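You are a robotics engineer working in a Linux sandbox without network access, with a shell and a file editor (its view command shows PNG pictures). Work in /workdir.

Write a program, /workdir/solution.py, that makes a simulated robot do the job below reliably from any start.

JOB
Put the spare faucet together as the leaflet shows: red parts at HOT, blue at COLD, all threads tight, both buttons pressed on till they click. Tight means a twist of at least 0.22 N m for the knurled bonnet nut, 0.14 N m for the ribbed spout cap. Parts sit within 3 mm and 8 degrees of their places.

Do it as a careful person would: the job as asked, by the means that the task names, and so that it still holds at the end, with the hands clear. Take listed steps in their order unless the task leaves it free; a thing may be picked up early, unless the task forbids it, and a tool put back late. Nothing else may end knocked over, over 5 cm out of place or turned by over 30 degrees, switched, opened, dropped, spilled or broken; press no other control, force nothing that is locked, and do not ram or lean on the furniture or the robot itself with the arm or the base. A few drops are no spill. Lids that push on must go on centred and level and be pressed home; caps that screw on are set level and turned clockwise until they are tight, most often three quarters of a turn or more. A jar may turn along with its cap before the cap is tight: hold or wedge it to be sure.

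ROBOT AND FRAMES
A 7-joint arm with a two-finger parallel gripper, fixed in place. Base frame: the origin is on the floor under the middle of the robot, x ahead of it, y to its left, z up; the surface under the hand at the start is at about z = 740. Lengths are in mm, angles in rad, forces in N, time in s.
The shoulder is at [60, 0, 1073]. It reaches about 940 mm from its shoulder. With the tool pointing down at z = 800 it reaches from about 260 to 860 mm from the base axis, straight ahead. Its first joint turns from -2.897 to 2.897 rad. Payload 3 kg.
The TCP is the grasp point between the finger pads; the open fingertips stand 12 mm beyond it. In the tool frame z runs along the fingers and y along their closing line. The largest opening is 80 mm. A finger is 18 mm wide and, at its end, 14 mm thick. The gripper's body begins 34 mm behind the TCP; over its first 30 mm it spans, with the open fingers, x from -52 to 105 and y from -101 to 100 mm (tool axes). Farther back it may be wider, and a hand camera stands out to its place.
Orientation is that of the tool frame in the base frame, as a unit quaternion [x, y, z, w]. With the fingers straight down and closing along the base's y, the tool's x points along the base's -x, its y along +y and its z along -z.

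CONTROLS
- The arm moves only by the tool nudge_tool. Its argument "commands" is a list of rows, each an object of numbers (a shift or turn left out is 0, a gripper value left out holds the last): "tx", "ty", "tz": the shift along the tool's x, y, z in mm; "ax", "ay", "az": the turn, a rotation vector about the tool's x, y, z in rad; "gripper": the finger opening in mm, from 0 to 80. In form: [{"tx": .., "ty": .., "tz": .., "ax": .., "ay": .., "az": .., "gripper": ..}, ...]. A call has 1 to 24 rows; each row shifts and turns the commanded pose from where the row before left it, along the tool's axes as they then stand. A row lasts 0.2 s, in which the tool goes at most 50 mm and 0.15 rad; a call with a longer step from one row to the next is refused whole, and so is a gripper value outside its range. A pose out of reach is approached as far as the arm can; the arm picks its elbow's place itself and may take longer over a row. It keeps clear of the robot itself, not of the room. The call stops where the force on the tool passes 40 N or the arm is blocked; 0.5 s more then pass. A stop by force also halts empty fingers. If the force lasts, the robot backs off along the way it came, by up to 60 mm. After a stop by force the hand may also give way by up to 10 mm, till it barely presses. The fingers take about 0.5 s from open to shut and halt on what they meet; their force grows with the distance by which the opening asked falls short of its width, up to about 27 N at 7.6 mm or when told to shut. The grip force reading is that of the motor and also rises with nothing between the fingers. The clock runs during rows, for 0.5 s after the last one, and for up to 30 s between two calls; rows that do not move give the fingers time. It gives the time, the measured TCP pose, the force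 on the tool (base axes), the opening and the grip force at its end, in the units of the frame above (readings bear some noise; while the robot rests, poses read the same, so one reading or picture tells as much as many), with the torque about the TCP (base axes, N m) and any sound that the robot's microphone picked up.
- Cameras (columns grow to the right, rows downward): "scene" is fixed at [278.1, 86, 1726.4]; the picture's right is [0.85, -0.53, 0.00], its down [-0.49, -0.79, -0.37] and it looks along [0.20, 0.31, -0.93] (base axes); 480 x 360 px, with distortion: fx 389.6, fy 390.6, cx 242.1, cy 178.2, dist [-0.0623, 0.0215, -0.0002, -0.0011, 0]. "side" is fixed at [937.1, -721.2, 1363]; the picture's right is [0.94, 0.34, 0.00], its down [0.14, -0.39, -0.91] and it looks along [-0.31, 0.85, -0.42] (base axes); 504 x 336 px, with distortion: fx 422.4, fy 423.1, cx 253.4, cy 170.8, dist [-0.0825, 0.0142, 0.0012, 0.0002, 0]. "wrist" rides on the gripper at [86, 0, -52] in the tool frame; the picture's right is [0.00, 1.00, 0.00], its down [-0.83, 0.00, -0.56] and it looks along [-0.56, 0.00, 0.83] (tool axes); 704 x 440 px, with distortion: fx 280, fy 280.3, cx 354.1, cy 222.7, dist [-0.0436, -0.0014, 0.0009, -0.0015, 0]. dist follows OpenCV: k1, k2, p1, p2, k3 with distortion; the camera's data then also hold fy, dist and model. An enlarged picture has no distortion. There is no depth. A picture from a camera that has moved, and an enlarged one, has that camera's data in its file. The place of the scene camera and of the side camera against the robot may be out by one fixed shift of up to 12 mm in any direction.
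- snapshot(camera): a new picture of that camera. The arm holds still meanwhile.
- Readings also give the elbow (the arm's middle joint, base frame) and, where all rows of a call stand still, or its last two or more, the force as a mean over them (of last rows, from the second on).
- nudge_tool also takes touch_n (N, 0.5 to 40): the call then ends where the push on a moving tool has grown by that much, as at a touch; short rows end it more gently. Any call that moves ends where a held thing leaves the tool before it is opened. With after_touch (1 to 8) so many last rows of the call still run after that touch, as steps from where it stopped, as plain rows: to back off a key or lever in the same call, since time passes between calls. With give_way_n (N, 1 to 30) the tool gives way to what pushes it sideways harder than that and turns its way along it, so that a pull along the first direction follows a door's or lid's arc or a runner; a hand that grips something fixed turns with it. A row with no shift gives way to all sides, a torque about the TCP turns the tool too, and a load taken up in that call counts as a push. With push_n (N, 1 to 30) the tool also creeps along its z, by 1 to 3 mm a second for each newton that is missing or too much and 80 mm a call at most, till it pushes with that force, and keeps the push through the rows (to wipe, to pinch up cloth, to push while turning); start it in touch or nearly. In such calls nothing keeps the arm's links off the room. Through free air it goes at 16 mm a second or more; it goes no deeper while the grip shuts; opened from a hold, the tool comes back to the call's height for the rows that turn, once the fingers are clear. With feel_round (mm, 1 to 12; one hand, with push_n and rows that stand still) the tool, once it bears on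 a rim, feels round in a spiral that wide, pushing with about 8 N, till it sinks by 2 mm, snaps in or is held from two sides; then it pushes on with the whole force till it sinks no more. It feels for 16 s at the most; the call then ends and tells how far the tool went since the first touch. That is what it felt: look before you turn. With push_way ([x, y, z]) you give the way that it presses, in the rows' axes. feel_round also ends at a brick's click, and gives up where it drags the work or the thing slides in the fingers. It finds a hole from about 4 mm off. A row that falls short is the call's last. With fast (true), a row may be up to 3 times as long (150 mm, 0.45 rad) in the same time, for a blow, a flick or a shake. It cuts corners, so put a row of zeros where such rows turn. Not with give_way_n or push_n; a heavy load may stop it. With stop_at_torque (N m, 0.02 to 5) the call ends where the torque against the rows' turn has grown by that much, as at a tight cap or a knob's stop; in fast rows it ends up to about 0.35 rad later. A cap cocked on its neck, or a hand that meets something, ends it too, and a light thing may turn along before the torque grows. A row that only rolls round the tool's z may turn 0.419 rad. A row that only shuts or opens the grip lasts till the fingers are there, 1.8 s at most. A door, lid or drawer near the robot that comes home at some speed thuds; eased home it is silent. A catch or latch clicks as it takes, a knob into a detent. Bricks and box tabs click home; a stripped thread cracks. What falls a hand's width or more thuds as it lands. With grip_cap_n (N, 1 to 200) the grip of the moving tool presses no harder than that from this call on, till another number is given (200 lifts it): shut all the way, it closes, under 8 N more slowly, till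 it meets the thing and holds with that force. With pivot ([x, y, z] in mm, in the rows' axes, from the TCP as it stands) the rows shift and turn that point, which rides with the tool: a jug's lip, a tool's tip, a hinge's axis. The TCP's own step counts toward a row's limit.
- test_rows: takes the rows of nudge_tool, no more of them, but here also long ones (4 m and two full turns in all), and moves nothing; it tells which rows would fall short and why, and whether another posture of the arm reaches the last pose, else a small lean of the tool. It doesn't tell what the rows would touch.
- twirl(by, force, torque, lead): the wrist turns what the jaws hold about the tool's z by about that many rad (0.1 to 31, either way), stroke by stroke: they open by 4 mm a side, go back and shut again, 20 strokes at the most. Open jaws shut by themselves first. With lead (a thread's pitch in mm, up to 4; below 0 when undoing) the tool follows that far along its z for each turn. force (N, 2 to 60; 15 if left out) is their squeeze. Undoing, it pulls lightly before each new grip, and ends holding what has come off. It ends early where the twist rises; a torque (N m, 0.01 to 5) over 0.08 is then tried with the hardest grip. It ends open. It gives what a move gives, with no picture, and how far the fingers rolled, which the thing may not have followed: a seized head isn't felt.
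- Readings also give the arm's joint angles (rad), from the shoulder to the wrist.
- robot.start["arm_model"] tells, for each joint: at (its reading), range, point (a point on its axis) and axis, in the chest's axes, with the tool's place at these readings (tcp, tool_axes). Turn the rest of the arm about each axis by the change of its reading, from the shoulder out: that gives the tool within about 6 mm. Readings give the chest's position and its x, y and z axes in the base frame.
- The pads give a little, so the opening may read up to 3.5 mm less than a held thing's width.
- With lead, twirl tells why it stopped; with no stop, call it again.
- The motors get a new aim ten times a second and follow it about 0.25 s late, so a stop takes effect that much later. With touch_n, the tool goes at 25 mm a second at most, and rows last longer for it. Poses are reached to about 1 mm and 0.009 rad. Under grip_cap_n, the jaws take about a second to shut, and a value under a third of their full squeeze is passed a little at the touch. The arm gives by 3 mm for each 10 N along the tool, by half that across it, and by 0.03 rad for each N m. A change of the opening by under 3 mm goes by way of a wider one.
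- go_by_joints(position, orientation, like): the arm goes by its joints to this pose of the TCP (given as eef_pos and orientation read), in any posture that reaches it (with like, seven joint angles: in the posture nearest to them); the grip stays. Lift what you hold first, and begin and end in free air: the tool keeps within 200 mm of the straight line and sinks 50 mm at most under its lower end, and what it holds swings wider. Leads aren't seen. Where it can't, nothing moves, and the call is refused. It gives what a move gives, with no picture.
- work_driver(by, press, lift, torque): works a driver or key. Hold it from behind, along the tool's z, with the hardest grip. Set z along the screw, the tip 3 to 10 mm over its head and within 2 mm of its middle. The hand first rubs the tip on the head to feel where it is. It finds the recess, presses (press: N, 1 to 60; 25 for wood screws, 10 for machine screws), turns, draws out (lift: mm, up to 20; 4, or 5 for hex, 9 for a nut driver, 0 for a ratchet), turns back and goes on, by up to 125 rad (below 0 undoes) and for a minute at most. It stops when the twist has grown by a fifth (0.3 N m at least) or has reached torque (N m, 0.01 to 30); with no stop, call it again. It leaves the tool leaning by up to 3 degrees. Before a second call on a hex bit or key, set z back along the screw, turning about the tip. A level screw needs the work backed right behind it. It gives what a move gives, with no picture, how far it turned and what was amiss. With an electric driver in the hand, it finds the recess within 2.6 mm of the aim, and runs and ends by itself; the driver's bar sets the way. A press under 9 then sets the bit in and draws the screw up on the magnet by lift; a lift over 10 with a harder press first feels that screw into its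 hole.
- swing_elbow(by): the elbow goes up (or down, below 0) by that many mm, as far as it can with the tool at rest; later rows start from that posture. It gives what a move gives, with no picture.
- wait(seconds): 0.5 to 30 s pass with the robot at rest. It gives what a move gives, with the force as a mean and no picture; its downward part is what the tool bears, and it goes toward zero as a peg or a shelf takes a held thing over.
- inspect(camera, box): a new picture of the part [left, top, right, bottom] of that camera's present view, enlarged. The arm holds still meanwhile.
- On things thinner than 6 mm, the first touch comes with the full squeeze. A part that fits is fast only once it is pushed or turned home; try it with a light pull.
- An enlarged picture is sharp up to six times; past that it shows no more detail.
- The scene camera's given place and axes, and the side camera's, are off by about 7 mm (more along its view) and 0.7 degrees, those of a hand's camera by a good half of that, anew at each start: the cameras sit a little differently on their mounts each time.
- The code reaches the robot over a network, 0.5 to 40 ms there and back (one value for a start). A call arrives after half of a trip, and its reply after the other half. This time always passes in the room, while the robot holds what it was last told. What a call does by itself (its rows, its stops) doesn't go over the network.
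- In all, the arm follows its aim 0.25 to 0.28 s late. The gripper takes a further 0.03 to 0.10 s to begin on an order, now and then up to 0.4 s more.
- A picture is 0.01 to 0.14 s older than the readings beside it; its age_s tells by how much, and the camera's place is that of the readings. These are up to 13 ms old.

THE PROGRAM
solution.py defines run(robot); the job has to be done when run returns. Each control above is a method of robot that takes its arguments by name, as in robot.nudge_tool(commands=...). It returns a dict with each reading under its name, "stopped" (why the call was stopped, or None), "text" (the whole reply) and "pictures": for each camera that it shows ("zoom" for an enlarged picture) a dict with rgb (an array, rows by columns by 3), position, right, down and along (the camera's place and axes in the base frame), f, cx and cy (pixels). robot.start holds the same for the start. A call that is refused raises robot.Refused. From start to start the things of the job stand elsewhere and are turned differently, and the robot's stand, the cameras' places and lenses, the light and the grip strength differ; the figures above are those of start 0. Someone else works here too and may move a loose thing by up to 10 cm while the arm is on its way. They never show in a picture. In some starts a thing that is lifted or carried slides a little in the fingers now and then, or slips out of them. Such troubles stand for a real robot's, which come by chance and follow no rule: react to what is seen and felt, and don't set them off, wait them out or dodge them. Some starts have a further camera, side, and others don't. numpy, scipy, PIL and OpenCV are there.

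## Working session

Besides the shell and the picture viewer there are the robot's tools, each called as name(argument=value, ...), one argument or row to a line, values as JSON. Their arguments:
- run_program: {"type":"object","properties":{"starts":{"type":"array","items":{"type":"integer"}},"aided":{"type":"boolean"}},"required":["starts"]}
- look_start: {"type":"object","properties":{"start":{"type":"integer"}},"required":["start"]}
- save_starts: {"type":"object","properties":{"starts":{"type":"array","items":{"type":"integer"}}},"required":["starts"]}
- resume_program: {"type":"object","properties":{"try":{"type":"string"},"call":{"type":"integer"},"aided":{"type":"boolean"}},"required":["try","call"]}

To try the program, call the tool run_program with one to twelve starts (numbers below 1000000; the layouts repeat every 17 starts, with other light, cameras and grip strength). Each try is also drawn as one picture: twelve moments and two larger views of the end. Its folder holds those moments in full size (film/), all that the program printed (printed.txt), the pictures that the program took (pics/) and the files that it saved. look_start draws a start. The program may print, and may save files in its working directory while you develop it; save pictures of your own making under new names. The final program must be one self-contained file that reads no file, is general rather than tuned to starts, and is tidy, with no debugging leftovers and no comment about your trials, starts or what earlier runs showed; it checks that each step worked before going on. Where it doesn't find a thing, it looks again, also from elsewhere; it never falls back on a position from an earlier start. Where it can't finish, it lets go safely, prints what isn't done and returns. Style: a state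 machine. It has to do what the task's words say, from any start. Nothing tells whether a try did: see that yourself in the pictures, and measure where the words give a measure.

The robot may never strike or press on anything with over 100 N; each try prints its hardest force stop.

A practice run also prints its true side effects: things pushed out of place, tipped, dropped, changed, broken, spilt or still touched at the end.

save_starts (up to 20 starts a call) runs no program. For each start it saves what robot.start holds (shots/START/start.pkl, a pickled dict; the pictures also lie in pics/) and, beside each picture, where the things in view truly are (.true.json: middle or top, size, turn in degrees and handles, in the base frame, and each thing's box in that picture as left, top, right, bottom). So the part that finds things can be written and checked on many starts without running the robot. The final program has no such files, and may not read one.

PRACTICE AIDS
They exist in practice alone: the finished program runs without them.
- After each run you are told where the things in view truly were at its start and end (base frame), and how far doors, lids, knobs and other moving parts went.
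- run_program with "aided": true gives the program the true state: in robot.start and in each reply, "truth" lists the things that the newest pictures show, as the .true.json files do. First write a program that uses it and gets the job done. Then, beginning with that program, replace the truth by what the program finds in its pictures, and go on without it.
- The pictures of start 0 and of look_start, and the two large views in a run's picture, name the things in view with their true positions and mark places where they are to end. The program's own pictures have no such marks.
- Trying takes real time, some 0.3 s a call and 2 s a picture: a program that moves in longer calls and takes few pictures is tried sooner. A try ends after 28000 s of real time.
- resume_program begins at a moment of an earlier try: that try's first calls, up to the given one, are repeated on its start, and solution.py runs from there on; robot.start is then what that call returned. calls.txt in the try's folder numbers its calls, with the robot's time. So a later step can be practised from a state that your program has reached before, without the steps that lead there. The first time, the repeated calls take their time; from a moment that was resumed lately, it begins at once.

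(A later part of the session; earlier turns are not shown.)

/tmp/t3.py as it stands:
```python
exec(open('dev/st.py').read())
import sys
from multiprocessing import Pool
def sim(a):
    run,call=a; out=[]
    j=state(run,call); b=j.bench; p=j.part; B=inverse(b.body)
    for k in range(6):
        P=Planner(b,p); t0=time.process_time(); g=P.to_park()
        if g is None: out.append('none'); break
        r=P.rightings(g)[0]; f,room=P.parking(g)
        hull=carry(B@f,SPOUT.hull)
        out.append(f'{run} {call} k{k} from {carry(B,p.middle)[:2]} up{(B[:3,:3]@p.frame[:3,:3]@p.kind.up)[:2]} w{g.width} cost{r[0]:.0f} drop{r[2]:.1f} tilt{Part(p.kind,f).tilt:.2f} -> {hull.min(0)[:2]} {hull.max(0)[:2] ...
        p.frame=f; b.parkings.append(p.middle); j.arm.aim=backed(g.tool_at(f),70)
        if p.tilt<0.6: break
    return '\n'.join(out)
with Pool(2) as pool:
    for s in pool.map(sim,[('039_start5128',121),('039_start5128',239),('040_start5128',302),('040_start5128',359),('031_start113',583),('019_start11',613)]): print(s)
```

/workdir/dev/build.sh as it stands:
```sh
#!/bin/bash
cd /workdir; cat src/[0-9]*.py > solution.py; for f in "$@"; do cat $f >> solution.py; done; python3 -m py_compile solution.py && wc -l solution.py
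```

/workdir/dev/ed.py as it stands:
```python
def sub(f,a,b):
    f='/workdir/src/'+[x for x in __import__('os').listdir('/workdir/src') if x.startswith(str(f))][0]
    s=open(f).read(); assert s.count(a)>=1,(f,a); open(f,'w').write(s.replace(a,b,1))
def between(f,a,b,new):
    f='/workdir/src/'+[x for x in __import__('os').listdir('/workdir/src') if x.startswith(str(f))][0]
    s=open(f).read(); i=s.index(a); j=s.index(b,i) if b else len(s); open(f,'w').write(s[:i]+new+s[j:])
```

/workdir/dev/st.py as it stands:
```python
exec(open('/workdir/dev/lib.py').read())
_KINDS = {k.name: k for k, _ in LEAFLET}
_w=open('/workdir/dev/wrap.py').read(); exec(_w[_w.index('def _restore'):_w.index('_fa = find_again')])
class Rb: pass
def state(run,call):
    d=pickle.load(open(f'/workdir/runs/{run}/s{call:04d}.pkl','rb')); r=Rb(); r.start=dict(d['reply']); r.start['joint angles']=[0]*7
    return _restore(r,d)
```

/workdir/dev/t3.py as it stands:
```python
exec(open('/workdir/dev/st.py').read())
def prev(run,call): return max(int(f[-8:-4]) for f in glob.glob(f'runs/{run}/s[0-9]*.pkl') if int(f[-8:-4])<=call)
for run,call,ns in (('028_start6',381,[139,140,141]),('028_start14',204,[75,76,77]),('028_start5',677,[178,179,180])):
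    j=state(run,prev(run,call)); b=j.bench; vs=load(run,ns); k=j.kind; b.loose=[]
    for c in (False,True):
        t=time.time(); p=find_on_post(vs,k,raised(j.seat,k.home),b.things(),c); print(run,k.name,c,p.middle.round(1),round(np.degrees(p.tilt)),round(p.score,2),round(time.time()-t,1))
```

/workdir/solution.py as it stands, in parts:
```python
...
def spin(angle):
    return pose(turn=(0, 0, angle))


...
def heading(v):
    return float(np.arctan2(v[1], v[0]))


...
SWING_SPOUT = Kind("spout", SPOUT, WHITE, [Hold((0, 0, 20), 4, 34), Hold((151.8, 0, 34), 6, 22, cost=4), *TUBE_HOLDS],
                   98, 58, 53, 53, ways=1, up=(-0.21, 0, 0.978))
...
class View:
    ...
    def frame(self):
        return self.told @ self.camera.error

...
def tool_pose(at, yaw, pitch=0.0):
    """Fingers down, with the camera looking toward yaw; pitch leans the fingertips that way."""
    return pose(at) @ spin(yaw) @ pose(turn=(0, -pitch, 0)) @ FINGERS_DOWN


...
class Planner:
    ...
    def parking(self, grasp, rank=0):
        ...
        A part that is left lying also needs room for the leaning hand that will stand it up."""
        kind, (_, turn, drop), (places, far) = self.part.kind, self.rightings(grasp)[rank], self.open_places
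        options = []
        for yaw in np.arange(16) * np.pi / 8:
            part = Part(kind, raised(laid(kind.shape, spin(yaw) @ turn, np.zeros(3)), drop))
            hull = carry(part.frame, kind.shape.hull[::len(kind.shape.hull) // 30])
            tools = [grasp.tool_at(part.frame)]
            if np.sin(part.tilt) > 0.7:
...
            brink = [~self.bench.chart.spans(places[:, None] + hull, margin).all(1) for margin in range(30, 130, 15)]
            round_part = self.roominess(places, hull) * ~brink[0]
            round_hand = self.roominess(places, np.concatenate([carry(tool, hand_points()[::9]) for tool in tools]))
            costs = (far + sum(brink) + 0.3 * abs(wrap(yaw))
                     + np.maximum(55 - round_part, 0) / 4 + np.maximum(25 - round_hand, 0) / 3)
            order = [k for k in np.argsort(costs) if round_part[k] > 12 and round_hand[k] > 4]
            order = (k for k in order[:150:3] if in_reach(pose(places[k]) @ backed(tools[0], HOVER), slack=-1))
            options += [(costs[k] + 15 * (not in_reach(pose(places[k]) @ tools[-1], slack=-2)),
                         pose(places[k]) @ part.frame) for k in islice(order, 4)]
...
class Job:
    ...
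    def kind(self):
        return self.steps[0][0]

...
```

```bash
cd /workdir && cat > /tmp/e.py <<'E'
exec(open('dev/ed.py').read())
sub(65,'''                raiser = tool_pose(part.middle, heading(part.frame[:3, :3] @ kind.up) + np.pi, 0.6)
                tools.append(raiser @ spin(np.pi / 2 if kind is SWING_SPOUT else 0))
''','''                lean, twist = (0.45, np.pi / 2) if kind is SWING_SPOUT else (0.6, 0)
                tools.append(tool_pose(part.middle, heading(part.frame[:3, :3] @ kind.up) + np.pi, lean) @ spin(twist))
''')
E
python3 /tmp/e.py; awk 'length>120' src/*.py; python3 /tmp/t3.py 2>&1 | cut -c1-150 | tail -22; dev/build.sh; cp solution.py dev/final_v3.py; python3 -m pyflakes solution.py 2>/dev/null; head -30 solution.py; rm -rf runs/039*/pics runs/040*/pics runs/038*/pics
```

```text
039_start5128 121 k0 from [-220.35  167.22] up[0.99 0.14] w18 cost30 drop0.0 tilt1.56 -> [-278.45   99.71] [-222.29  281.73] up[0.99 0.14] cpu7
039_start5128 121 k1 from [-250.  190.] up[0.99 0.14] w18 cost46 drop0.0 tilt1.56 -> [-278.45   99.71] [-222.29  281.73] up[0.99 0.14] cpu8
039_start5128 121 k2 from [-250.  190.] up[0.99 0.14] w18 cost53 drop0.0 tilt1.56 -> [-278.45   99.71] [-222.29  281.73] up[0.99 0.14] cpu10
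039_start5128 121 k3 from [-250.  190.] up[0.99 0.14] w18 cost37 drop3.2 tilt0.47 -> [-166.5  -244.03] [-96.03 -62.59] up[-0.44  0.11] cpu10
039_start5128 239 k0 from [-251.86  187.99] up[ 1.   -0.07] w18 cost30 drop0.0 tilt1.56 -> [-272.27  100.71] [-190.37  278.83] up[0.95 0.32] cpu7
039_start5128 239 k1 from [-230.  190.] up[0.95 0.32] w18 cost46 drop0.0 tilt1.56 -> [-272.27  100.71] [-190.37  278.83] up[0.95 0.32] cpu10
039_start5128 239 k2 from [-230.  190.] up[0.95 0.32] w18 cost53 drop0.0 tilt1.56 -> [-272.27  100.71] [-190.37  278.83] up[0.95 0.32] cpu12
039_start5128 239 k3 from [-230.  190.] up[0.95 0.32] w18 cost58 drop0.0 tilt1.56 -> [-201.76   90.71] [-67.36 247.3 ] up[0.75 0.66] cpu12
039_start5128 239 k4 from [-130.  170.] up[0.75 0.66] w18 cost62 drop0.0 tilt1.56 -> [-201.76   90.71] [-67.36 247.3 ] up[0.75 0.66] cpu12
039_start5128 239 k5 from [-130.  170.] up[0.75 0.66] w18 cost66 drop0.0 tilt1.56 -> [-201.76   90.71] [-67.36 247.3 ] up[0.75 0.66] cpu14
040_start5128 302 k0 from [-186.54  124.7 ] up[-0.54  0.84] w18 cost31 drop0.0 tilt1.56 -> [-285.57   94.73] [-218.24  277.52] up[0.98 0.18] cpu30
040_start5128 302 k1 from [-250.  190.] up[0.98 0.18] w18 cost34 drop1.3 tilt0.47 -> [-277.87   52.6 ] [-153.65  206.73] up[ 0.37 -0.26] cpu8
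040_start5128 359 k0 from [-249.99  189.53] up[ 0.97 -0.23] w18 cost30 drop0.0 tilt1.56 -> [-283.96   94.67] [-219.88  277.95] up[0.99 0.16] cpu7
040_start5128 359 k1 from [-250.  190.] up[0.99 0.16] w18 cost46 drop0.0 tilt1.56 -> [-283.96   94.67] [-219.88  277.95] up[0.99 0.16] cpu7
040_start5128 359 k2 from [-250.  190.] up[0.99 0.16] w18 cost53 drop0.0 tilt1.56 -> [-283.96   94.67] [-219.88  277.95] up[0.99 0.16] cpu8
040_start5128 359 k3 from [-250.  190.] up[0.99 0.16] w18 cost58 drop0.0 tilt1.56 -> [-264.5   100.42] [-196.04  279.68] up[ 0.97 -0.23] cpu8
040_start5128 359 k4 from [-230.  190.] up[ 0.97 -0.23] w18 cost62 drop0.0 tilt1.56 -> [-263.96   94.67] [-199.88  277.95] up[0.99 0.16] cpu9
040_start5128 359 k5 from [-230.  190.] up[0.99 0.16] w18 cost51 drop9.3 tilt0.47 -> [-93.   99.8] [-18.52 277.66] up[ 0.44 -0.1 ] cpu8
031_start113 583 k0 from [-171.05  145.49] up[0.18 0.98] w18 cost30 drop0.0 tilt1.55 -> [-282.92   80.34] [-217.33  259.65] up[0.98 0.21] cpu8
031_start113 583 k1 from [-250.  170.] up[0.98 0.21] w18 cost33 drop0.6 tilt0.46 -> [-221.37 -284.62] [-161.58 -101.21] up[-0.44  0.08] cpu8
019_start11 613 k0 from [-170.87  145.17] up[0.18 0.98] w18 cost30 drop0.0 tilt1.55 -> [-282.79   80.33] [-217.42  259.66] up[0.98 0.21] cpu8
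019_start11 613 k1 from [-250.  170.] up[0.98 0.21] w18 cost33 drop0.8 tilt0.47 -> [-221.5  -284.61] [-161.45 -101.24] up[-0.44  0.08] cpu8
2450 solution.py
from collections import Counter
from contextlib import contextmanager, suppress
from dataclasses import dataclass
from enum import Enum, auto
from functools import cached_property, lru_cache
from itertools import dropwhile, islice, product

import numpy as np
import cv2
from scipy.optimize import least_squares
from scipy.spatial.transform import Rotation

# ------------------------------------------------------------------ geometry
# Lengths are in mm, angles in rad; a pose is a 4 x 4 matrix.

UP = np.array([0.0, 0.0, 1.0])


def unit(v):
    v = np.asarray(v, float)
    return v / (np.linalg.norm(v, axis=-1, keepdims=True) + 1e-12)


def pose(at=(0, 0, 0), turn=(0, 0, 0)):
    """A pose from a place and a rotation vector or matrix."""
    out = np.eye(4)
    turn = np.asarray(turn, float)
    out[:3, :3] = turn if turn.ndim == 2 else cv2.Rodrigues(turn)[0]
    out[:3, 3] = at
    return out
```

```bash
cd /workdir && python3 - <<'E'
p='src/10_core.py'; s=open(p).read()
doc='''"""Puts the spare faucet together in the order of its leaflet.

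The hand camera finds the faucet and the parts by fitting their shapes to its pictures. The state machine (Job, at
the end of this file) takes each part, lowers it onto its post by touch, screws or presses it home, and checks it.
"""
'''
open(p,'w').write(doc+s)
E
dev/build.sh; awk 'length>120' solution.py; cp solution.py dev/final_v3.py; grep -n "open(\|pickle\|imread\|imwrite" solution.py; md5sum solution.py
```

```text
2455 solution.py
3634927521daee4662bee9c0cd8af5df  solution.py
```

run_program(
  starts=[6811,6802,6804,6805,6809,6813],
)

```text
start 6811: the program ran to its end; ended at 1356 s after 793 calls; force stops 0; side effects: none; picture: runs/041_start6811/film.png
truly, at the start (base frame, mm): rubber seat middle [71.0, 617.0, 745.0], turned -55.0 degrees; red cartridge middle [243.0, 364.0, 763.0], turned 149.0 degrees; chrome bell middle [313.0, 826.0, 757.0], turned 31.0 degrees; acrylic knob middle [214.0, 780.0, 751.0], turned -176.0 degrees; rubber seat middle [604.0, 381.0, 745.0], turned 26.0 degrees; blue cartridge middle [46.0, 572.0, 763.0], turned 75.0 degrees; chrome bell middle [424.0, 215.0, 757.0], turned -67.0 degrees; acrylic knob middle [525.0, 457.0, 751.0], turned 4.0 degrees; brass diverter middle [427.0, 409.0, 755.0], turned -85.0 degrees; nylon ring middle [171.0, 457.0, 744.0], turned -140.0 degrees; swing spout middle [168.0, 595.0, 754.0], turned -157.0 degrees; knurled bonnet nut middle [451.0, 694.0, 747.0], turned 106.0 degrees; red button middle [98.0, 651.0, 747.0], turned 103.0 degrees; knurled bonnet nut middle [309.0, 408.0, 747.0], turned -93.0 degrees; blue button middle [639.0, 449.0, 747.0], turned 137.0 degrees; ribbed spout cap middle [505.0, 345.0, 751.0], turned 142.0 degrees
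truly, at the end (base frame, mm): red cartridge middle [321.0, 683.0, 817.0], turned 138.0 degrees; chrome bell middle [464.0, 541.0, 801.0], turned 121.0 degrees; acrylic knob middle [321.0, 684.0, 829.0], turned 138.0 degrees; rubber seat middle [321.0, 684.0, 789.0], turned 55.0 degrees; blue cartridge middle [464.0, 540.0, 817.0], turned 43.0 degrees; chrome bell middle [321.0, 683.0, 801.0], turned -35.0 degrees; acrylic knob middle [464.0, 540.0, 829.0], turned 43.0 degrees; brass diverter middle [392.0, 612.0, 823.0], turned -70.0 degrees; nylon ring middle [393.0, 611.0, 789.0], turned -155.0 degrees; swing spout middle [340.0, 560.0, 824.0], turned -45.0 degrees; knurled bonnet nut middle [321.0, 683.0, 806.0], turned 111.0 degrees; red button middle [321.0, 683.0, 842.0], turned 88.0 degrees; knurled bonnet nut middle [464.0, 540.0, 806.0], turned -102.0 degrees; blue button middle [464.0, 540.0, 841.0], turned 153.0 degrees; ribbed spout cap middle [392.0, 612.0, 836.0], turned 122.0 degrees; wooden spout rest middle [268.0, 539.0, 760.0], turned 46.0 degrees
The faucet is put together.

start 6802: the program ran to its end; ended at 1049 s after 691 calls; force stops 0; side effects: none; picture: runs/041_start6802/film.png
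truly, at the start (base frame, mm): rubber seat middle [286.0, 323.0, 745.0], turned 61.0 degrees; red cartridge middle [480.0, 3.0, 763.0], turned -1.0 degrees; chrome bell middle [730.0, 579.0, 757.0], turned 117.0 degrees; acrylic knob middle [483.0, 580.0, 751.0], turned 58.0 degrees; rubber seat middle [684.0, 208.0, 745.0], turned 107.0 degrees; blue cartridge middle [673.0, 410.0, 763.0], turned 20.0 degrees; chrome bell middle [527.0, 61.0, 757.0], turned -74.0 degrees; acrylic knob middle [327.0, 16.0, 751.0], turned 28.0 degrees; brass diverter middle [293.0, 251.0, 755.0], turned -15.0 degrees; nylon ring middle [315.0, 549.0, 744.0], turned -67.0 degrees; swing spout middle [343.0, 482.0, 761.0], turned -98.0 degrees; knurled bonnet nut middle [291.0, 198.0, 747.0], turned 70.0 degrees; red button middle [651.0, 549.0, 747.0], turned -77.0 degrees; knurled bonnet nut middle [434.0, 224.0, 747.0], turned -139.0 degrees; blue button middle [463.0, 113.0, 747.0], turned 172.0 degrees; ribbed spout cap middle [378.0, 154.0, 751.0], turned 175.0 degrees
truly, at the end (base frame, mm): rubber seat middle [560.0, 204.0, 789.0], turned 30.0 degrees; red cartridge middle [560.0, 407.0, 817.0], turned 0.0 degrees; chrome bell middle [561.0, 204.0, 801.0], turned -152.0 degrees; acrylic knob middle [560.0, 407.0, 829.0], turned -1.0 degrees; rubber seat middle [560.0, 407.0, 789.0], turned 115.0 degrees; blue cartridge middle [560.0, 204.0, 817.0], turned 2.0 degrees; chrome bell middle [560.0, 407.0, 801.0], turned -43.0 degrees; acrylic knob middle [560.0, 203.0, 829.0], turned 2.0 degrees; brass diverter middle [560.0, 306.0, 823.0], turned -32.0 degrees; nylon ring middle [560.0, 305.0, 789.0], turned -99.0 degrees; swing spout middle [486.0, 305.0, 824.0], turned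 -90.0 degrees; knurled bonnet nut middle [560.0, 407.0, 806.0], turned 60.0 degrees; red button middle [560.0, 407.0, 842.0], turned -78.0 degrees; knurled bonnet nut middle [560.0, 204.0, 806.0], turned -164.0 degrees; blue button middle [560.0, 204.0, 842.0], turned 172.0 degrees; ribbed spout cap middle [560.0, 305.0, 836.0], turned 177.0 degrees
The faucet is put together.

start 6804: the program ran to its end; ended at 1168 s after 733 calls; force stops 0; side effects: none; picture: runs/041_start6804/film.png
truly, at the start (base frame, mm): rubber seat middle [372.0, 33.0, 745.0], turned 28.0 degrees; red cartridge middle [552.0, -222.0, 763.0], turned -31.0 degrees; chrome bell middle [732.0, 72.0, 757.0], turned -52.0 degrees; acrylic knob middle [690.0, 337.0, 751.0], turned 18.0 degrees; rubber seat middle [521.0, 88.0, 745.0], turned -157.0 degrees; blue cartridge middle [388.0, 111.0, 763.0], turned -12.0 degrees; chrome bell middle [711.0, -77.0, 757.0], turned -58.0 degrees; acrylic knob middle [550.0, -75.0, 751.0], turned -43.0 degrees; brass diverter middle [571.0, 102.0, 755.0], turned -86.0 degrees; nylon ring middle [616.0, -147.0, 744.0], turned -48.0 degrees; swing spout middle [498.0, 272.0, 761.0], turned 103.0 degrees; knurled bonnet nut middle [385.0, 363.0, 747.0], turned -23.0 degrees; red button middle [473.0, 346.0, 747.0], turned -132.0 degrees; knurled bonnet nut middle [365.0, -37.0, 747.0], turned -137.0 degrees; blue button middle [411.0, -128.0, 747.0], turned 48.0 degrees; ribbed spout cap middle [546.0, 38.0, 751.0], turned -5.0 degrees
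truly, at the end (base frame, mm): rubber seat middle [660.0, 207.0, 789.0], turned 37.0 degrees; red cartridge middle [660.0, 207.0, 817.0], turned 0.0 degrees; chrome bell middle [659.0, 207.0, 801.0], turned -36.0 degrees; acrylic knob middle [660.0, 4.0, 829.0], turned -2.0 degrees; rubber seat middle [660.0, 4.0, 789.0], turned -178.0 degrees; blue cartridge middle [660.0, 4.0, 817.0], turned -4.0 degrees; chrome bell middle [660.0, 4.0, 801.0], turned -58.0 degrees; acrylic knob middle [660.0, 207.0, 829.0], turned 0.0 degrees; brass diverter middle [660.0, 105.0, 823.0], turned -86.0 degrees; nylon ring middle [660.0, 105.0, 789.0], turned -33.0 degrees; swing spout middle [586.0, 105.0, 824.0], turned -90.0 degrees; knurled bonnet nut middle [660.0, 4.0, 806.0], turned -64.0 degrees; red button middle [660.0, 207.0, 842.0], turned -147.0 degrees; knurled bonnet nut middle [660.0, 207.0, 806.0], turned -119.0 degrees; blue button middle [660.0, 4.0, 842.0], turned 64.0 degrees; ribbed spout cap middle [660.0, 105.0, 836.0], turned -19.0 degrees
GRASP: the fingers met something beside the bonnet nut
GRASP: the fingers met something beside the bonnet nut
The faucet is put together.

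start 6805: the program ran to its end; ended at 1120 s after 699 calls; force stops 2, the hardest at 40 N; side effects: none; picture: runs/041_start6805/film.png
truly, at the start (base frame, mm): rubber seat middle [453.0, 414.0, 745.0], turned 84.0 degrees; red cartridge middle [319.0, 32.0, 763.0], turned 175.0 degrees; chrome bell middle [629.0, 442.0, 757.0], turned -86.0 degrees; acrylic knob middle [528.0, 261.0, 751.0], turned 130.0 degrees; rubber seat middle [355.0, 237.0, 745.0], turned -26.0 degrees; blue cartridge middle [348.0, 540.0, 763.0], turned 25.0 degrees; chrome bell middle [706.0, -5.0, 757.0], turned -38.0 degrees; acrylic knob middle [557.0, -33.0, 751.0], turned 126.0 degrees; brass diverter middle [550.0, 86.0, 755.0], turned 25.0 degrees; nylon ring middle [706.0, 348.0, 744.0], turned 90.0 degrees; swing spout middle [699.0, 169.0, 761.0], turned -6.0 degrees; knurled bonnet nut middle [487.0, 465.0, 747.0], turned -76.0 degrees; red button middle [374.0, 421.0, 747.0], turned -97.0 degrees; knurled bonnet nut middle [493.0, 129.0, 747.0], turned -43.0 degrees; blue button middle [467.0, 43.0, 747.0], turned -151.0 degrees; ribbed spout cap middle [469.0, 344.0, 751.0], turned 177.0 degrees
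truly, at the end (base frame, mm): rubber seat middle [610.0, 153.0, 789.0], turned 56.0 degrees; red cartridge middle [610.0, 356.0, 817.0], turned -176.0 degrees; chrome bell middle [610.0, 357.0, 801.0], turned -86.0 degrees; acrylic knob middle [609.0, 356.0, 829.0], turned 97.0 degrees; rubber seat middle [610.0, 357.0, 789.0], turned -16.0 degrees; blue cartridge middle [609.0, 154.0, 817.0], turned 1.0 degrees; chrome bell middle [610.0, 153.0, 801.0], turned -25.0 degrees; acrylic knob middle [610.0, 153.0, 829.0], turned -179.0 degrees; brass diverter middle [610.0, 255.0, 823.0], turned 41.0 degrees; nylon ring middle [610.0, 255.0, 789.0], turned 89.0 degrees; swing spout middle [536.0, 255.0, 824.0], turned -90.0 degrees; knurled bonnet nut middle [610.0, 154.0, 806.0], turned -117.0 degrees; red button middle [610.0, 357.0, 842.0], turned -110.0 degrees; knurled bonnet nut middle [610.0, 357.0, 806.0], turned -38.0 degrees; blue button middle [610.0, 154.0, 842.0], turned -136.0 degrees; ribbed spout cap middle [610.0, 255.0, 836.0], turned 159.0 degrees
GRASP: the rubber seat has slipped out of the fingers
The faucet is put together.

start 6809: the program ran to its end; ended at 1230 s after 783 calls; force stops 1, the hardest at 40 N; side effects: none; picture: runs/041_start6809/film.png
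truly, at the start (base frame, mm): rubber seat middle [371.0, 284.0, 745.0], turned 98.0 degrees; red cartridge middle [523.0, -1.0, 763.0], turned 118.0 degrees; chrome bell middle [529.0, 426.0, 757.0], turned 86.0 degrees; acrylic knob middle [487.0, 333.0, 751.0], turned 116.0 degrees; rubber seat middle [670.0, 123.0, 745.0], turned 44.0 degrees; blue cartridge middle [695.0, 421.0, 763.0], turned 103.0 degrees; chrome bell middle [668.0, -140.0, 757.0], turned 96.0 degrees; acrylic knob middle [714.0, -67.0, 751.0], turned -20.0 degrees; brass diverter middle [522.0, 188.0, 755.0], turned -152.0 degrees; nylon ring middle [351.0, 150.0, 744.0], turned -153.0 degrees; swing spout middle [328.0, 215.0, 762.0], turned -16.0 degrees; knurled bonnet nut middle [705.0, 180.0, 747.0], turned -65.0 degrees; red button middle [345.0, 386.0, 747.0], turned 168.0 degrees; knurled bonnet nut middle [708.0, 37.0, 747.0], turned 93.0 degrees; blue button middle [413.0, -97.0, 747.0], turned -106.0 degrees; ribbed spout cap middle [430.0, -17.0, 751.0], turned 172.0 degrees
truly, at the end (base frame, mm): rubber seat middle [610.0, 54.0, 789.0], turned 61.0 degrees; red cartridge middle [610.0, 256.0, 817.0], turned 179.0 degrees; chrome bell middle [609.0, 53.0, 801.0], turned 55.0 degrees; acrylic knob middle [610.0, 54.0, 829.0], turned 94.0 degrees; rubber seat middle [610.0, 257.0, 789.0], turned 60.0 degrees; blue cartridge middle [610.0, 53.0, 817.0], turned 93.0 degrees; chrome bell middle [610.0, 256.0, 801.0], turned 141.0 degrees; acrylic knob middle [609.0, 256.0, 829.0], turned -1.0 degrees; brass diverter middle [610.0, 155.0, 823.0], turned -149.0 degrees; nylon ring middle [610.0, 155.0, 789.0], turned -168.0 degrees; swing spout middle [536.0, 155.0, 824.0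], turned -90.0 degrees; knurled bonnet nut middle [610.0, 257.0, 806.0], turned -78.0 degrees; red button middle [610.0, 256.0, 841.0], turned 138.0 degrees; knurled bonnet nut middle [610.0, 53.0, 806.0], turned 83.0 degrees; blue button middle [610.0, 53.0, 841.0], turned -91.0 degrees; ribbed spout cap middle [610.0, 155.0, 836.0], turned -172.0 degrees
The faucet is put together.

start 6813: the program ran to its end; ended at 1036 s after 671 calls; force stops 0; side effects: none; picture: runs/041_start6813/film.png
truly, at the start (base frame, mm): rubber seat middle [297.0, -332.0, 745.0], turned 113.0 degrees; red cartridge middle [-25.0, -463.0, 763.0], turned -53.0 degrees; chrome bell middle [432.0, -384.0, 757.0], turned 49.0 degrees; acrylic knob middle [557.0, -372.0, 751.0], turned -56.0 degrees; rubber seat middle [4.0, -806.0, 745.0], turned -134.0 degrees; blue cartridge middle [497.0, -582.0, 763.0], turned 154.0 degrees; chrome bell middle [49.0, -633.0, 757.0], turned 151.0 degrees; acrylic knob middle [-59.0, -584.0, 751.0], turned 178.0 degrees; brass diverter middle [79.0, -472.0, 755.0], turned 104.0 degrees; nylon ring middle [435.0, -529.0, 744.0], turned 110.0 degrees; swing spout middle [-6.0, -349.0, 761.0], turned -128.0 degrees; knurled bonnet nut middle [133.0, -483.0, 747.0], turned 137.0 degrees; red button middle [439.0, -683.0, 747.0], turned 133.0 degrees; knurled bonnet nut middle [176.0, -346.0, 747.0], turned -150.0 degrees; blue button middle [-5.0, -535.0, 747.0], turned 152.0 degrees; ribbed spout cap middle [509.0, -469.0, 751.0], turned -41.0 degrees
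truly, at the end (base frame, mm): rubber seat middle [356.0, -610.0, 789.0], turned 93.0 degrees; red cartridge middle [357.0, -610.0, 817.0], turned -2.0 degrees; chrome bell middle [153.0, -610.0, 801.0], turned 18.0 degrees; acrylic knob middle [153.0, -610.0, 829.0], turned -91.0 degrees; rubber seat middle [153.0, -610.0, 789.0], turned -121.0 degrees; blue cartridge middle [153.0, -610.0, 817.0], turned 89.0 degrees; chrome bell middle [357.0, -610.0, 801.0], turned -179.0 degrees; acrylic knob middle [357.0, -610.0, 829.0], turned 177.0 degrees; brass diverter middle [255.0, -610.0, 823.0], turned 114.0 degrees; nylon ring middle [255.0, -610.0, 789.0], turned 81.0 degrees; swing spout middle [254.0, -536.0, 824.0], turned -180.0 degrees; knurled bonnet nut middle [153.0, -610.0, 806.0], turned 128.0 degrees; red button middle [357.0, -609.0, 842.0], turned 133.0 degrees; knurled bonnet nut middle [357.0, -610.0, 806.0], turned -147.0 degrees; blue button middle [153.0, -610.0, 842.0], turned 166.0 degrees; ribbed spout cap middle [255.0, -610.0, 836.0], turned -71.0 degrees
The faucet is put together.
```

```bash
cd /workdir && cat dev/sheet.py | head -20; ls runs/041_start6811/pics | grep png | wc -l; python3 dev/sheet.py 041_start6811 60 150 8 170; ls view/a.png
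```

```text
import glob,cv2,numpy as np,sys
run,lo,hi=sys.argv[1],int(sys.argv[2]),int(sys.argv[3]); cols=int(sys.argv[4]) if len(sys.argv)>4 else 6; w=int(sys.argv[5]) if len(sys.argv)>5 else 240
fs=[f for f in glob.glob(f'/workdir/runs/{run}/pics/*.png') if lo<=int(f.split('/')[-1].split('_')[0])<=hi]
fs.sort(key=lambda f:int(f.split('/')[-1].split('_')[0])); ims=[]
for f in fs:
    im=cv2.resize(cv2.imread(f),(w,w*5//8),interpolation=cv2.INTER_AREA); cv2.putText(im,f.split('/')[-1].split('_')[0],(3,12),0,0.4,(0,0,255)); ims.append(im)
while len(ims)%cols: ims.append(0*ims[0])
cv2.imwrite('/workdir/view/a.png',np.vstack([np.hstack(ims[i:i+cols]) for i in range(0,len(ims),cols)]))
206
view/a.png
```

run_program(
  starts=[6801,6803,6806,6807,6810,6814],
)

```text
start 6801: the program ran to its end; ended at 245 s after 141 calls; force stops 0; side effects: none; picture: runs/042_start6801/film.png
truly, at the start (base frame, mm): rubber seat middle [383.0, 785.0, 745.0], turned 51.0 degrees; red cartridge middle [225.0, 303.0, 763.0], turned 123.0 degrees; chrome bell middle [276.0, 690.0, 757.0], turned -103.0 degrees; acrylic knob middle [152.0, 509.0, 751.0], turned 26.0 degrees; rubber seat middle [473.0, 293.0, 745.0], turned 30.0 degrees; blue cartridge middle [37.0, 508.0, 763.0], turned -77.0 degrees; chrome bell middle [548.0, 418.0, 757.0], turned -96.0 degrees; acrylic knob middle [245.0, 514.0, 751.0], turned 144.0 degrees; brass diverter middle [132.0, 565.0, 755.0], turned -150.0 degrees; nylon ring middle [336.0, 465.0, 744.0], turned 46.0 degrees; swing spout middle [279.0, 459.0, 759.0], turned -148.0 degrees; knurled bonnet nut middle [216.0, 626.0, 747.0], turned 4.0 degrees; red button middle [90.0, 424.0, 747.0], turned -49.0 degrees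; knurled bonnet nut middle [449.0, 191.0, 747.0], turned 24.0 degrees; blue button middle [383.0, 377.0, 747.0], turned -48.0 degrees; ribbed spout cap middle [370.0, 677.0, 751.0], turned -57.0 degrees
truly, at the end (base frame, mm): rubber seat middle [324.0, 857.0, 745.0], turned 33.0 degrees; red cartridge middle [225.0, 303.0, 763.0], turned 123.0 degrees; chrome bell middle [276.0, 690.0, 757.0], turned -103.0 degrees; acrylic knob middle [152.0, 509.0, 751.0], turned 26.0 degrees; rubber seat middle [321.0, 613.0, 789.0], turned 61.0 degrees; blue cartridge middle [37.0, 508.0, 763.0], turned -77.0 degrees; chrome bell middle [548.0, 418.0, 757.0], turned -96.0 degrees; acrylic knob middle [245.0, 514.0, 751.0], turned 144.0 degrees; brass diverter middle [132.0, 565.0, 755.0], turned -150.0 degrees; nylon ring middle [336.0, 465.0, 744.0], turned 46.0 degrees; swing spout middle [279.0, 459.0, 759.0], turned -148.0 degrees; knurled bonnet nut middle [216.0, 626.0, 747.0], turned 4.0 degrees; red button middle [90.0, 424.0, 747.0], turned -49.0 degrees; knurled bonnet nut middle [449.0, 191.0, 747.0], turned 24.0 degrees; blue button middle [383.0, 377.0, 747.0], turned -48.0 degrees; ribbed spout cap middle [370.0, 677.0, 751.0], turned -57.0 degrees
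DRAG: there is no way to get at the rubber seat
DRAG: there is no way to get at the rubber seat
DRAG: there is no way to get at the rubber seat
DRAG: there is no way to get at the rubber seat
DRAG: there is no way to get at the rubber seat
DRAG: there is no way to get at the rubber seat
Not done: rubber seat on the COLD post; red cartridge on the HOT post; blue cartridge on the COLD post; bonnet nut on the HOT post; bonnet nut on the COLD post; chrome bell on the HOT post; chrome bell on the COLD post; acrylic knob on the HOT post; acrylic knob on the COLD post; red button on the HOT post; blue button on the COLD post; diverter on the middle post; nylon ring on the middle post; spout on the middle post; spout cap on the middle post

start 6803: the program ran to its end; ended at 1061 s after 645 calls; force stops 0; side effects: none; picture: runs/042_start6803/film.png
truly, at the start (base frame, mm): rubber seat middle [573.0, -27.0, 745.0], turned -180.0 degrees; red cartridge middle [297.0, -313.0, 763.0], turned 169.0 degrees; chrome bell middle [690.0, -213.0, 757.0], turned 34.0 degrees; acrylic knob middle [777.0, -123.0, 751.0], turned 65.0 degrees; rubber seat middle [315.0, -401.0, 745.0], turned -48.0 degrees; blue cartridge middle [596.0, 130.0, 763.0], turned 172.0 degrees; chrome bell middle [488.0, -417.0, 757.0], turned 114.0 degrees; acrylic knob middle [351.0, -212.0, 751.0], turned 34.0 degrees; brass diverter middle [751.0, -17.0, 755.0], turned -139.0 degrees; nylon ring middle [484.0, -164.0, 744.0], turned 18.0 degrees; swing spout middle [458.0, 28.0, 761.0], turned 111.0 degrees; knurled bonnet nut middle [330.0, -93.0, 747.0], turned -105.0 degrees; red button middle [715.0, -48.0, 747.0], turned 42.0 degrees; knurled bonnet nut middle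 [508.0, -77.0, 747.0], turned -133.0 degrees; blue button middle [433.0, -246.0, 747.0], turned -45.0 degrees; ribbed spout cap middle [617.0, -70.0, 751.0], turned -29.0 degrees
truly, at the end (base frame, mm): rubber seat middle [505.0, -288.0, 789.0], turned 149.0 degrees; red cartridge middle [648.0, -144.0, 817.0], turned -134.0 degrees; chrome bell middle [648.0, -144.0, 801.0], turned 34.0 degrees; acrylic knob middle [505.0, -287.0, 829.0], turned 49.0 degrees; rubber seat middle [648.0, -144.0, 789.0], turned -4.0 degrees; blue cartridge middle [504.0, -287.0, 817.0], turned 139.0 degrees; chrome bell middle [504.0, -288.0, 801.0], turned 128.0 degrees; acrylic knob middle [648.0, -144.0, 829.0], turned 45.0 degrees; brass diverter middle [576.0, -216.0, 823.0], turned -155.0 degrees; nylon ring middle [576.0, -216.0, 789.0], turned 3.0 degrees; swing spout middle [525.0, -163.0, 824.0], turned -135.0 degrees; knurled bonnet nut middle [648.0, -144.0, 806.0], turned -118.0 degrees; red button middle [648.0, -144.0, 842.0], turned 27.0 degrees; knurled bonnet nut middle [504.0, -288.0, 806.0], turned -176.0 degrees; blue button middle [504.0, -287.0, 842.0], turned -46.0 degrees; ribbed spout cap middle [576.0, -216.0, 836.0], turned -44.0 degrees
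The faucet is put together.

start 6806: the program ran to its end; ended at 1093 s after 672 calls; force stops 0; side effects: none; picture: runs/042_start6806/film.png
truly, at the start (base frame, mm): rubber seat middle [434.0, -522.0, 745.0], turned -133.0 degrees; red cartridge middle [262.0, -560.0, 763.0], turned -160.0 degrees; chrome bell middle [509.0, -701.0, 757.0], turned -17.0 degrees; acrylic knob middle [367.0, -394.0, 751.0], turned 89.0 degrees; rubber seat middle [29.0, -530.0, 745.0], turned 74.0 degrees; blue cartridge middle [492.0, -400.0, 763.0], turned 0.0 degrees; chrome bell middle [227.0, -740.0, 757.0], turned -84.0 degrees; acrylic knob middle [5.0, -612.0, 751.0], turned -17.0 degrees; brass diverter middle [180.0, -520.0, 755.0], turned -65.0 degrees; nylon ring middle [74.0, -388.0, 744.0], turned 165.0 degrees; swing spout middle [389.0, -598.0, 761.0], turned -110.0 degrees; knurled bonnet nut middle [529.0, -604.0, 747.0], turned -168.0 degrees; red button middle [540.0, -443.0, 747.0], turned -8.0 degrees; knurled bonnet nut middle [228.0, -397.0, 747.0], turned 123.0 degrees; blue button middle [16.0, -763.0, 747.0], turned -76.0 degrees; ribbed spout cap middle [451.0, -458.0, 751.0], turned -124.0 degrees
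truly, at the end (base frame, mm): rubber seat middle [357.0, -660.0, 789.0], turned -148.0 degrees; red cartridge middle [357.0, -660.0, 817.0], turned -179.0 degrees; chrome bell middle [153.0, -660.0, 801.0], turned -47.0 degrees; acrylic knob middle [154.0, -660.0, 829.0], turned 89.0 degrees; rubber seat middle [153.0, -660.0, 789.0], turned 90.0 degrees; blue cartridge middle [154.0, -660.0, 817.0], turned -1.0 degrees; chrome bell middle [356.0, -659.0, 801.0], turned -69.0 degrees; acrylic knob middle [357.0, -660.0, 829.0], turned 1.0 degrees; brass diverter middle [255.0, -660.0, 823.0], turned -65.0 degrees; nylon ring middle [255.0, -660.0, 789.0], turned -179.0 degrees; swing spout middle [255.0, -586.0, 824.0], turned -180.0 degrees; knurled bonnet nut middle [153.0, -660.0, 806.0], turned 152.0 degrees; red button middle [357.0, -660.0, 841.0], turned -38.0 degrees; knurled bonnet nut middle [357.0, -660.0, 806.0], turned 112.0 degrees; blue button middle [154.0, -660.0, 841.0], turned -61.0 degrees; ribbed spout cap middle [255.0, -660.0, 836.0], turned -154.0 degrees
The faucet is put together.

start 6807: the program ran to its end; ended at 1244 s after 733 calls; force stops 0; side effects: none; picture: runs/042_start6807/film.png
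truly, at the start (base frame, mm): rubber seat middle [177.0, 699.0, 745.0], turned -62.0 degrees; red cartridge middle [206.0, 380.0, 763.0], turned 58.0 degrees; chrome bell middle [139.0, 782.0, 757.0], turned -128.0 degrees; acrylic knob middle [253.0, 573.0, 751.0], turned -49.0 degrees; rubber seat middle [418.0, 439.0, 745.0], turned 52.0 degrees; blue cartridge middle [-19.0, 630.0, 763.0], turned 35.0 degrees; chrome bell middle [500.0, 411.0, 757.0], turned 28.0 degrees; acrylic knob middle [548.0, 518.0, 751.0], turned 177.0 degrees; brass diverter middle [335.0, 473.0, 755.0], turned -93.0 degrees; nylon ring middle [55.0, 592.0, 744.0], turned 163.0 degrees; swing spout middle [234.0, 493.0, 783.0], turned 47.0 degrees; knurled bonnet nut middle [137.0, 474.0, 747.0], turned -125.0 degrees; red button middle [115.0, 555.0, 747.0], turned -136.0 degrees; knurled bonnet nut middle [497.0, 575.0, 747.0], turned 88.0 degrees; blue button middle [371.0, 405.0, 747.0], turned -124.0 degrees; ribbed spout cap middle [460.0, 635.0, 751.0], turned 65.0 degrees
truly, at the end (base frame, mm): rubber seat middle [394.0, 611.0, 789.0], turned 22.0 degrees; red cartridge middle [250.0, 754.0, 817.0], turned 42.0 degrees; chrome bell middle [394.0, 611.0, 801.0], turned -154.0 degrees; acrylic knob middle [250.0, 754.0, 829.0], turned -49.0 degrees; rubber seat middle [250.0, 754.0, 789.0], turned 66.0 degrees; blue cartridge middle [394.0, 611.0, 817.0], turned -44.0 degrees; chrome bell middle [249.0, 754.0, 801.0], turned 59.0 degrees; acrylic knob middle [394.0, 611.0, 829.0], turned -137.0 degrees; brass diverter middle [322.0, 682.0, 823.0], turned -76.0 degrees; nylon ring middle [322.0, 682.0, 789.0], turned 132.0 degrees; swing spout middle [270.0, 630.0,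 824.0], turned -44.0 degrees; knurled bonnet nut middle [394.0, 611.0, 806.0], turned -153.0 degrees; red button middle [250.0, 754.0, 841.0], turned -151.0 degrees; knurled bonnet nut middle [250.0, 754.0, 806.0], turned 106.0 degrees; blue button middle [394.0, 611.0, 841.0], turned -108.0 degrees; ribbed spout cap middle [322.0, 682.0, 836.0], turned 80.0 degrees
CARRY: a move fell short (stopped in row 8: the held thing left the tool; the commanded pose is now the measured one)
INSERT: the chrome bell did not go on
The faucet is put together.

start 6810: the program ran to its end; ended at 1194 s after 736 calls; force stops 0; side effects: none; picture: runs/042_start6810/film.png
truly, at the start (base frame, mm): rubber seat middle [453.0, 534.0, 745.0], turned -19.0 degrees; red cartridge middle [407.0, 344.0, 763.0], turned 34.0 degrees; chrome bell middle [234.0, 678.0, 757.0], turned -158.0 degrees; acrylic knob middle [66.0, 372.0, 751.0], turned -69.0 degrees; rubber seat middle [166.0, 291.0, 745.0], turned -49.0 degrees; blue cartridge middle [6.0, 487.0, 763.0], turned -41.0 degrees; chrome bell middle [640.0, 364.0, 757.0], turned -135.0 degrees; acrylic knob middle [207.0, 245.0, 751.0], turned 38.0 degrees; brass diverter middle [363.0, 306.0, 755.0], turned 98.0 degrees; nylon ring middle [548.0, 399.0, 744.0], turned 11.0 degrees; swing spout middle [218.0, 376.0, 761.0], turned 125.0 degrees; knurled bonnet nut middle [138.0, 549.0, 747.0], turned 142.0 degrees; red button middle [190.0, 494.0, 747.0], turned 107.0 degrees; knurled bonnet nut middle [333.0, 202.0, 747.0], turned -85.0 degrees; blue button middle [477.0, 286.0, 747.0], turned 179.0 degrees; ribbed spout cap middle [82.0, 518.0, 751.0], turned 32.0 degrees
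truly, at the end (base frame, mm): rubber seat middle [285.0, 577.0, 789.0], turned -7.0 degrees; red cartridge middle [285.0, 578.0, 817.0], turned 45.0 degrees; chrome bell middle [429.0, 434.0, 801.0], turned 169.0 degrees; acrylic knob middle [429.0, 434.0, 829.0], turned -135.0 degrees; rubber seat middle [429.0, 434.0, 789.0], turned -78.0 degrees; blue cartridge middle [429.0, 434.0, 817.0], turned -43.0 degrees; chrome bell middle [285.0, 577.0, 801.0], turned -103.0 degrees; acrylic knob middle [285.0, 578.0, 829.0], turned 50.0 degrees; brass diverter middle [357.0, 505.0, 823.0], turned 113.0 degrees; nylon ring middle [357.0, 505.0, 789.0], turned 55.0 degrees; swing spout middle [305.0, 454.0, 824.0], turned -45.0 degrees; knurled bonnet nut middle [429.0, 434.0, 806.0], turned 104.0 degrees; red button middle [285.0, 578.0, 841.0], turned 107.0 degrees; knurled bonnet nut middle [285.0, 577.0, 806.0], turned -65.0 degrees; blue button middle [429.0, 434.0, 842.0], turned -166.0 degrees; ribbed spout cap middle [357.0, 506.0, 836.0], turned 2.0 degrees
GRASP: a move fell short (stopped in row 4: the held thing left the tool; the commanded pose is now the measured one)
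GRASP: a move fell short (stopped in row 4: the held thing left the tool; the commanded pose is now the measured one)
The faucet is put together.

start 6814: the program ran to its end; ended at 1051 s after 679 calls; force stops 0; side effects: none; picture: runs/042_start6814/film.png
truly, at the start (base frame, mm): rubber seat middle [183.0, 756.0, 745.0], turned 178.0 degrees; red cartridge middle [556.0, 396.0, 763.0], turned 17.0 degrees; chrome bell middle [333.0, 723.0, 757.0], turned -131.0 degrees; acrylic knob middle [281.0, 488.0, 751.0], turned 48.0 degrees; rubber seat middle [166.0, 551.0, 745.0], turned 32.0 degrees; blue cartridge middle [265.0, 553.0, 763.0], turned 105.0 degrees; chrome bell middle [269.0, 350.0, 757.0], turned -116.0 degrees; acrylic knob middle [374.0, 306.0, 751.0], turned 117.0 degrees; brass diverter middle [-55.0, 605.0, 755.0], turned -107.0 degrees; nylon ring middle [147.0, 374.0, 744.0], turned -41.0 degrees; swing spout middle [40.0, 520.0, 761.0], turned -132.0 degrees; knurled bonnet nut middle [5.0, 696.0, 747.0], turned -78.0 degrees; red button middle [113.0, 703.0, 747.0], turned 121.0 degrees; knurled bonnet nut middle [322.0, 230.0, 747.0], turned -46.0 degrees; blue button middle [385.0, 442.0, 747.0], turned 2.0 degrees; ribbed spout cap middle [429.0, 613.0, 751.0], turned 145.0 degrees
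truly, at the end (base frame, mm): red cartridge middle [250.0, 684.0, 817.0], turned 43.0 degrees; chrome bell middle [394.0, 540.0, 801.0], turned -144.0 degrees; acrylic knob middle [394.0, 540.0, 829.0], turned 42.0 degrees; rubber seat middle [250.0, 684.0, 789.0], turned 33.0 degrees; blue cartridge middle [394.0, 539.0, 817.0], turned 134.0 degrees; chrome bell middle [249.0, 683.0, 801.0], turned -101.0 degrees; acrylic knob middle [250.0, 684.0, 829.0], turned 132.0 degrees; brass diverter middle [322.0, 611.0, 823.0], turned -137.0 degrees; nylon ring middle [322.0, 612.0, 789.0], turned -54.0 degrees; swing spout middle [270.0, 560.0, 824.0], turned -45.0 degrees; knurled bonnet nut middle [394.0, 540.0, 806.0], turned -117.0 degrees; red button middle [250.0, 684.0, 842.0], turned 106.0 degrees; knurled bonnet nut middle [250.0, 683.0, 806.0], turned -30.0 degrees; blue button middle [394.0, 540.0, 842.0], turned 2.0 degrees; ribbed spout cap middle [322.0, 612.0, 836.0], turned 146.0 degrees; wooden spout rest middle [181.0, 470.0, 760.0], turned 45.0 degrees
The faucet is put together.
```

View /workdir/runs/042_start6801/film.png

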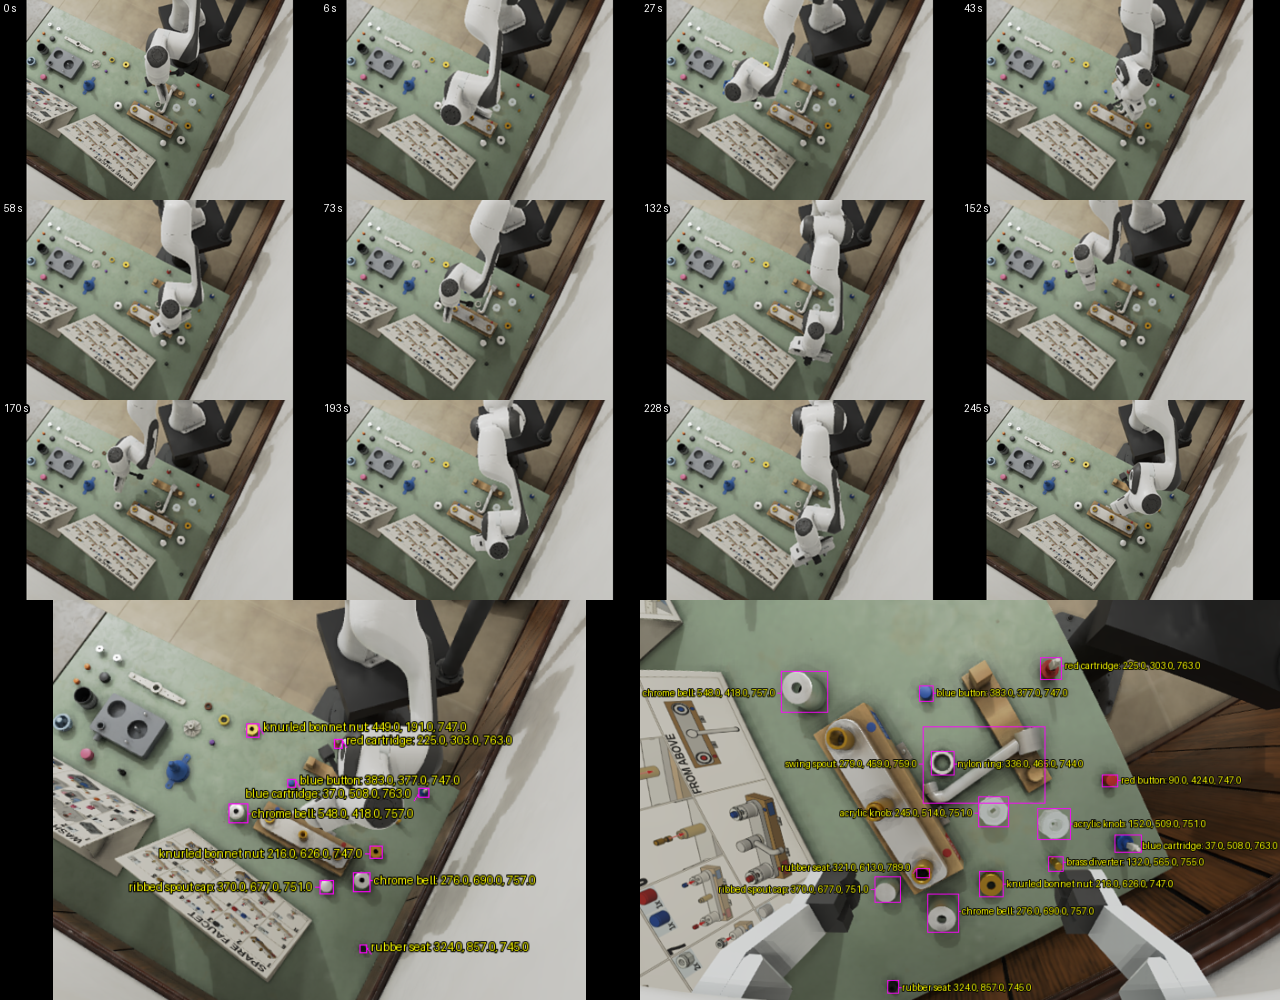

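```bash
cd /workdir; python3 dev/sheet.py 041_start6811 90 175 8 170; cp view/a.png view/b.png; python3 dev/sheet.py 042_start6814 90 175 8 170; python3 -c "
import cv2,numpy as np
cv2.imwrite('view/a.png',np.vstack([cv2.imread('view/b.png'),np.zeros((12,1360,3),np.uint8),cv2.imread('view/a.png')]))"
```

```text
(no output)
```

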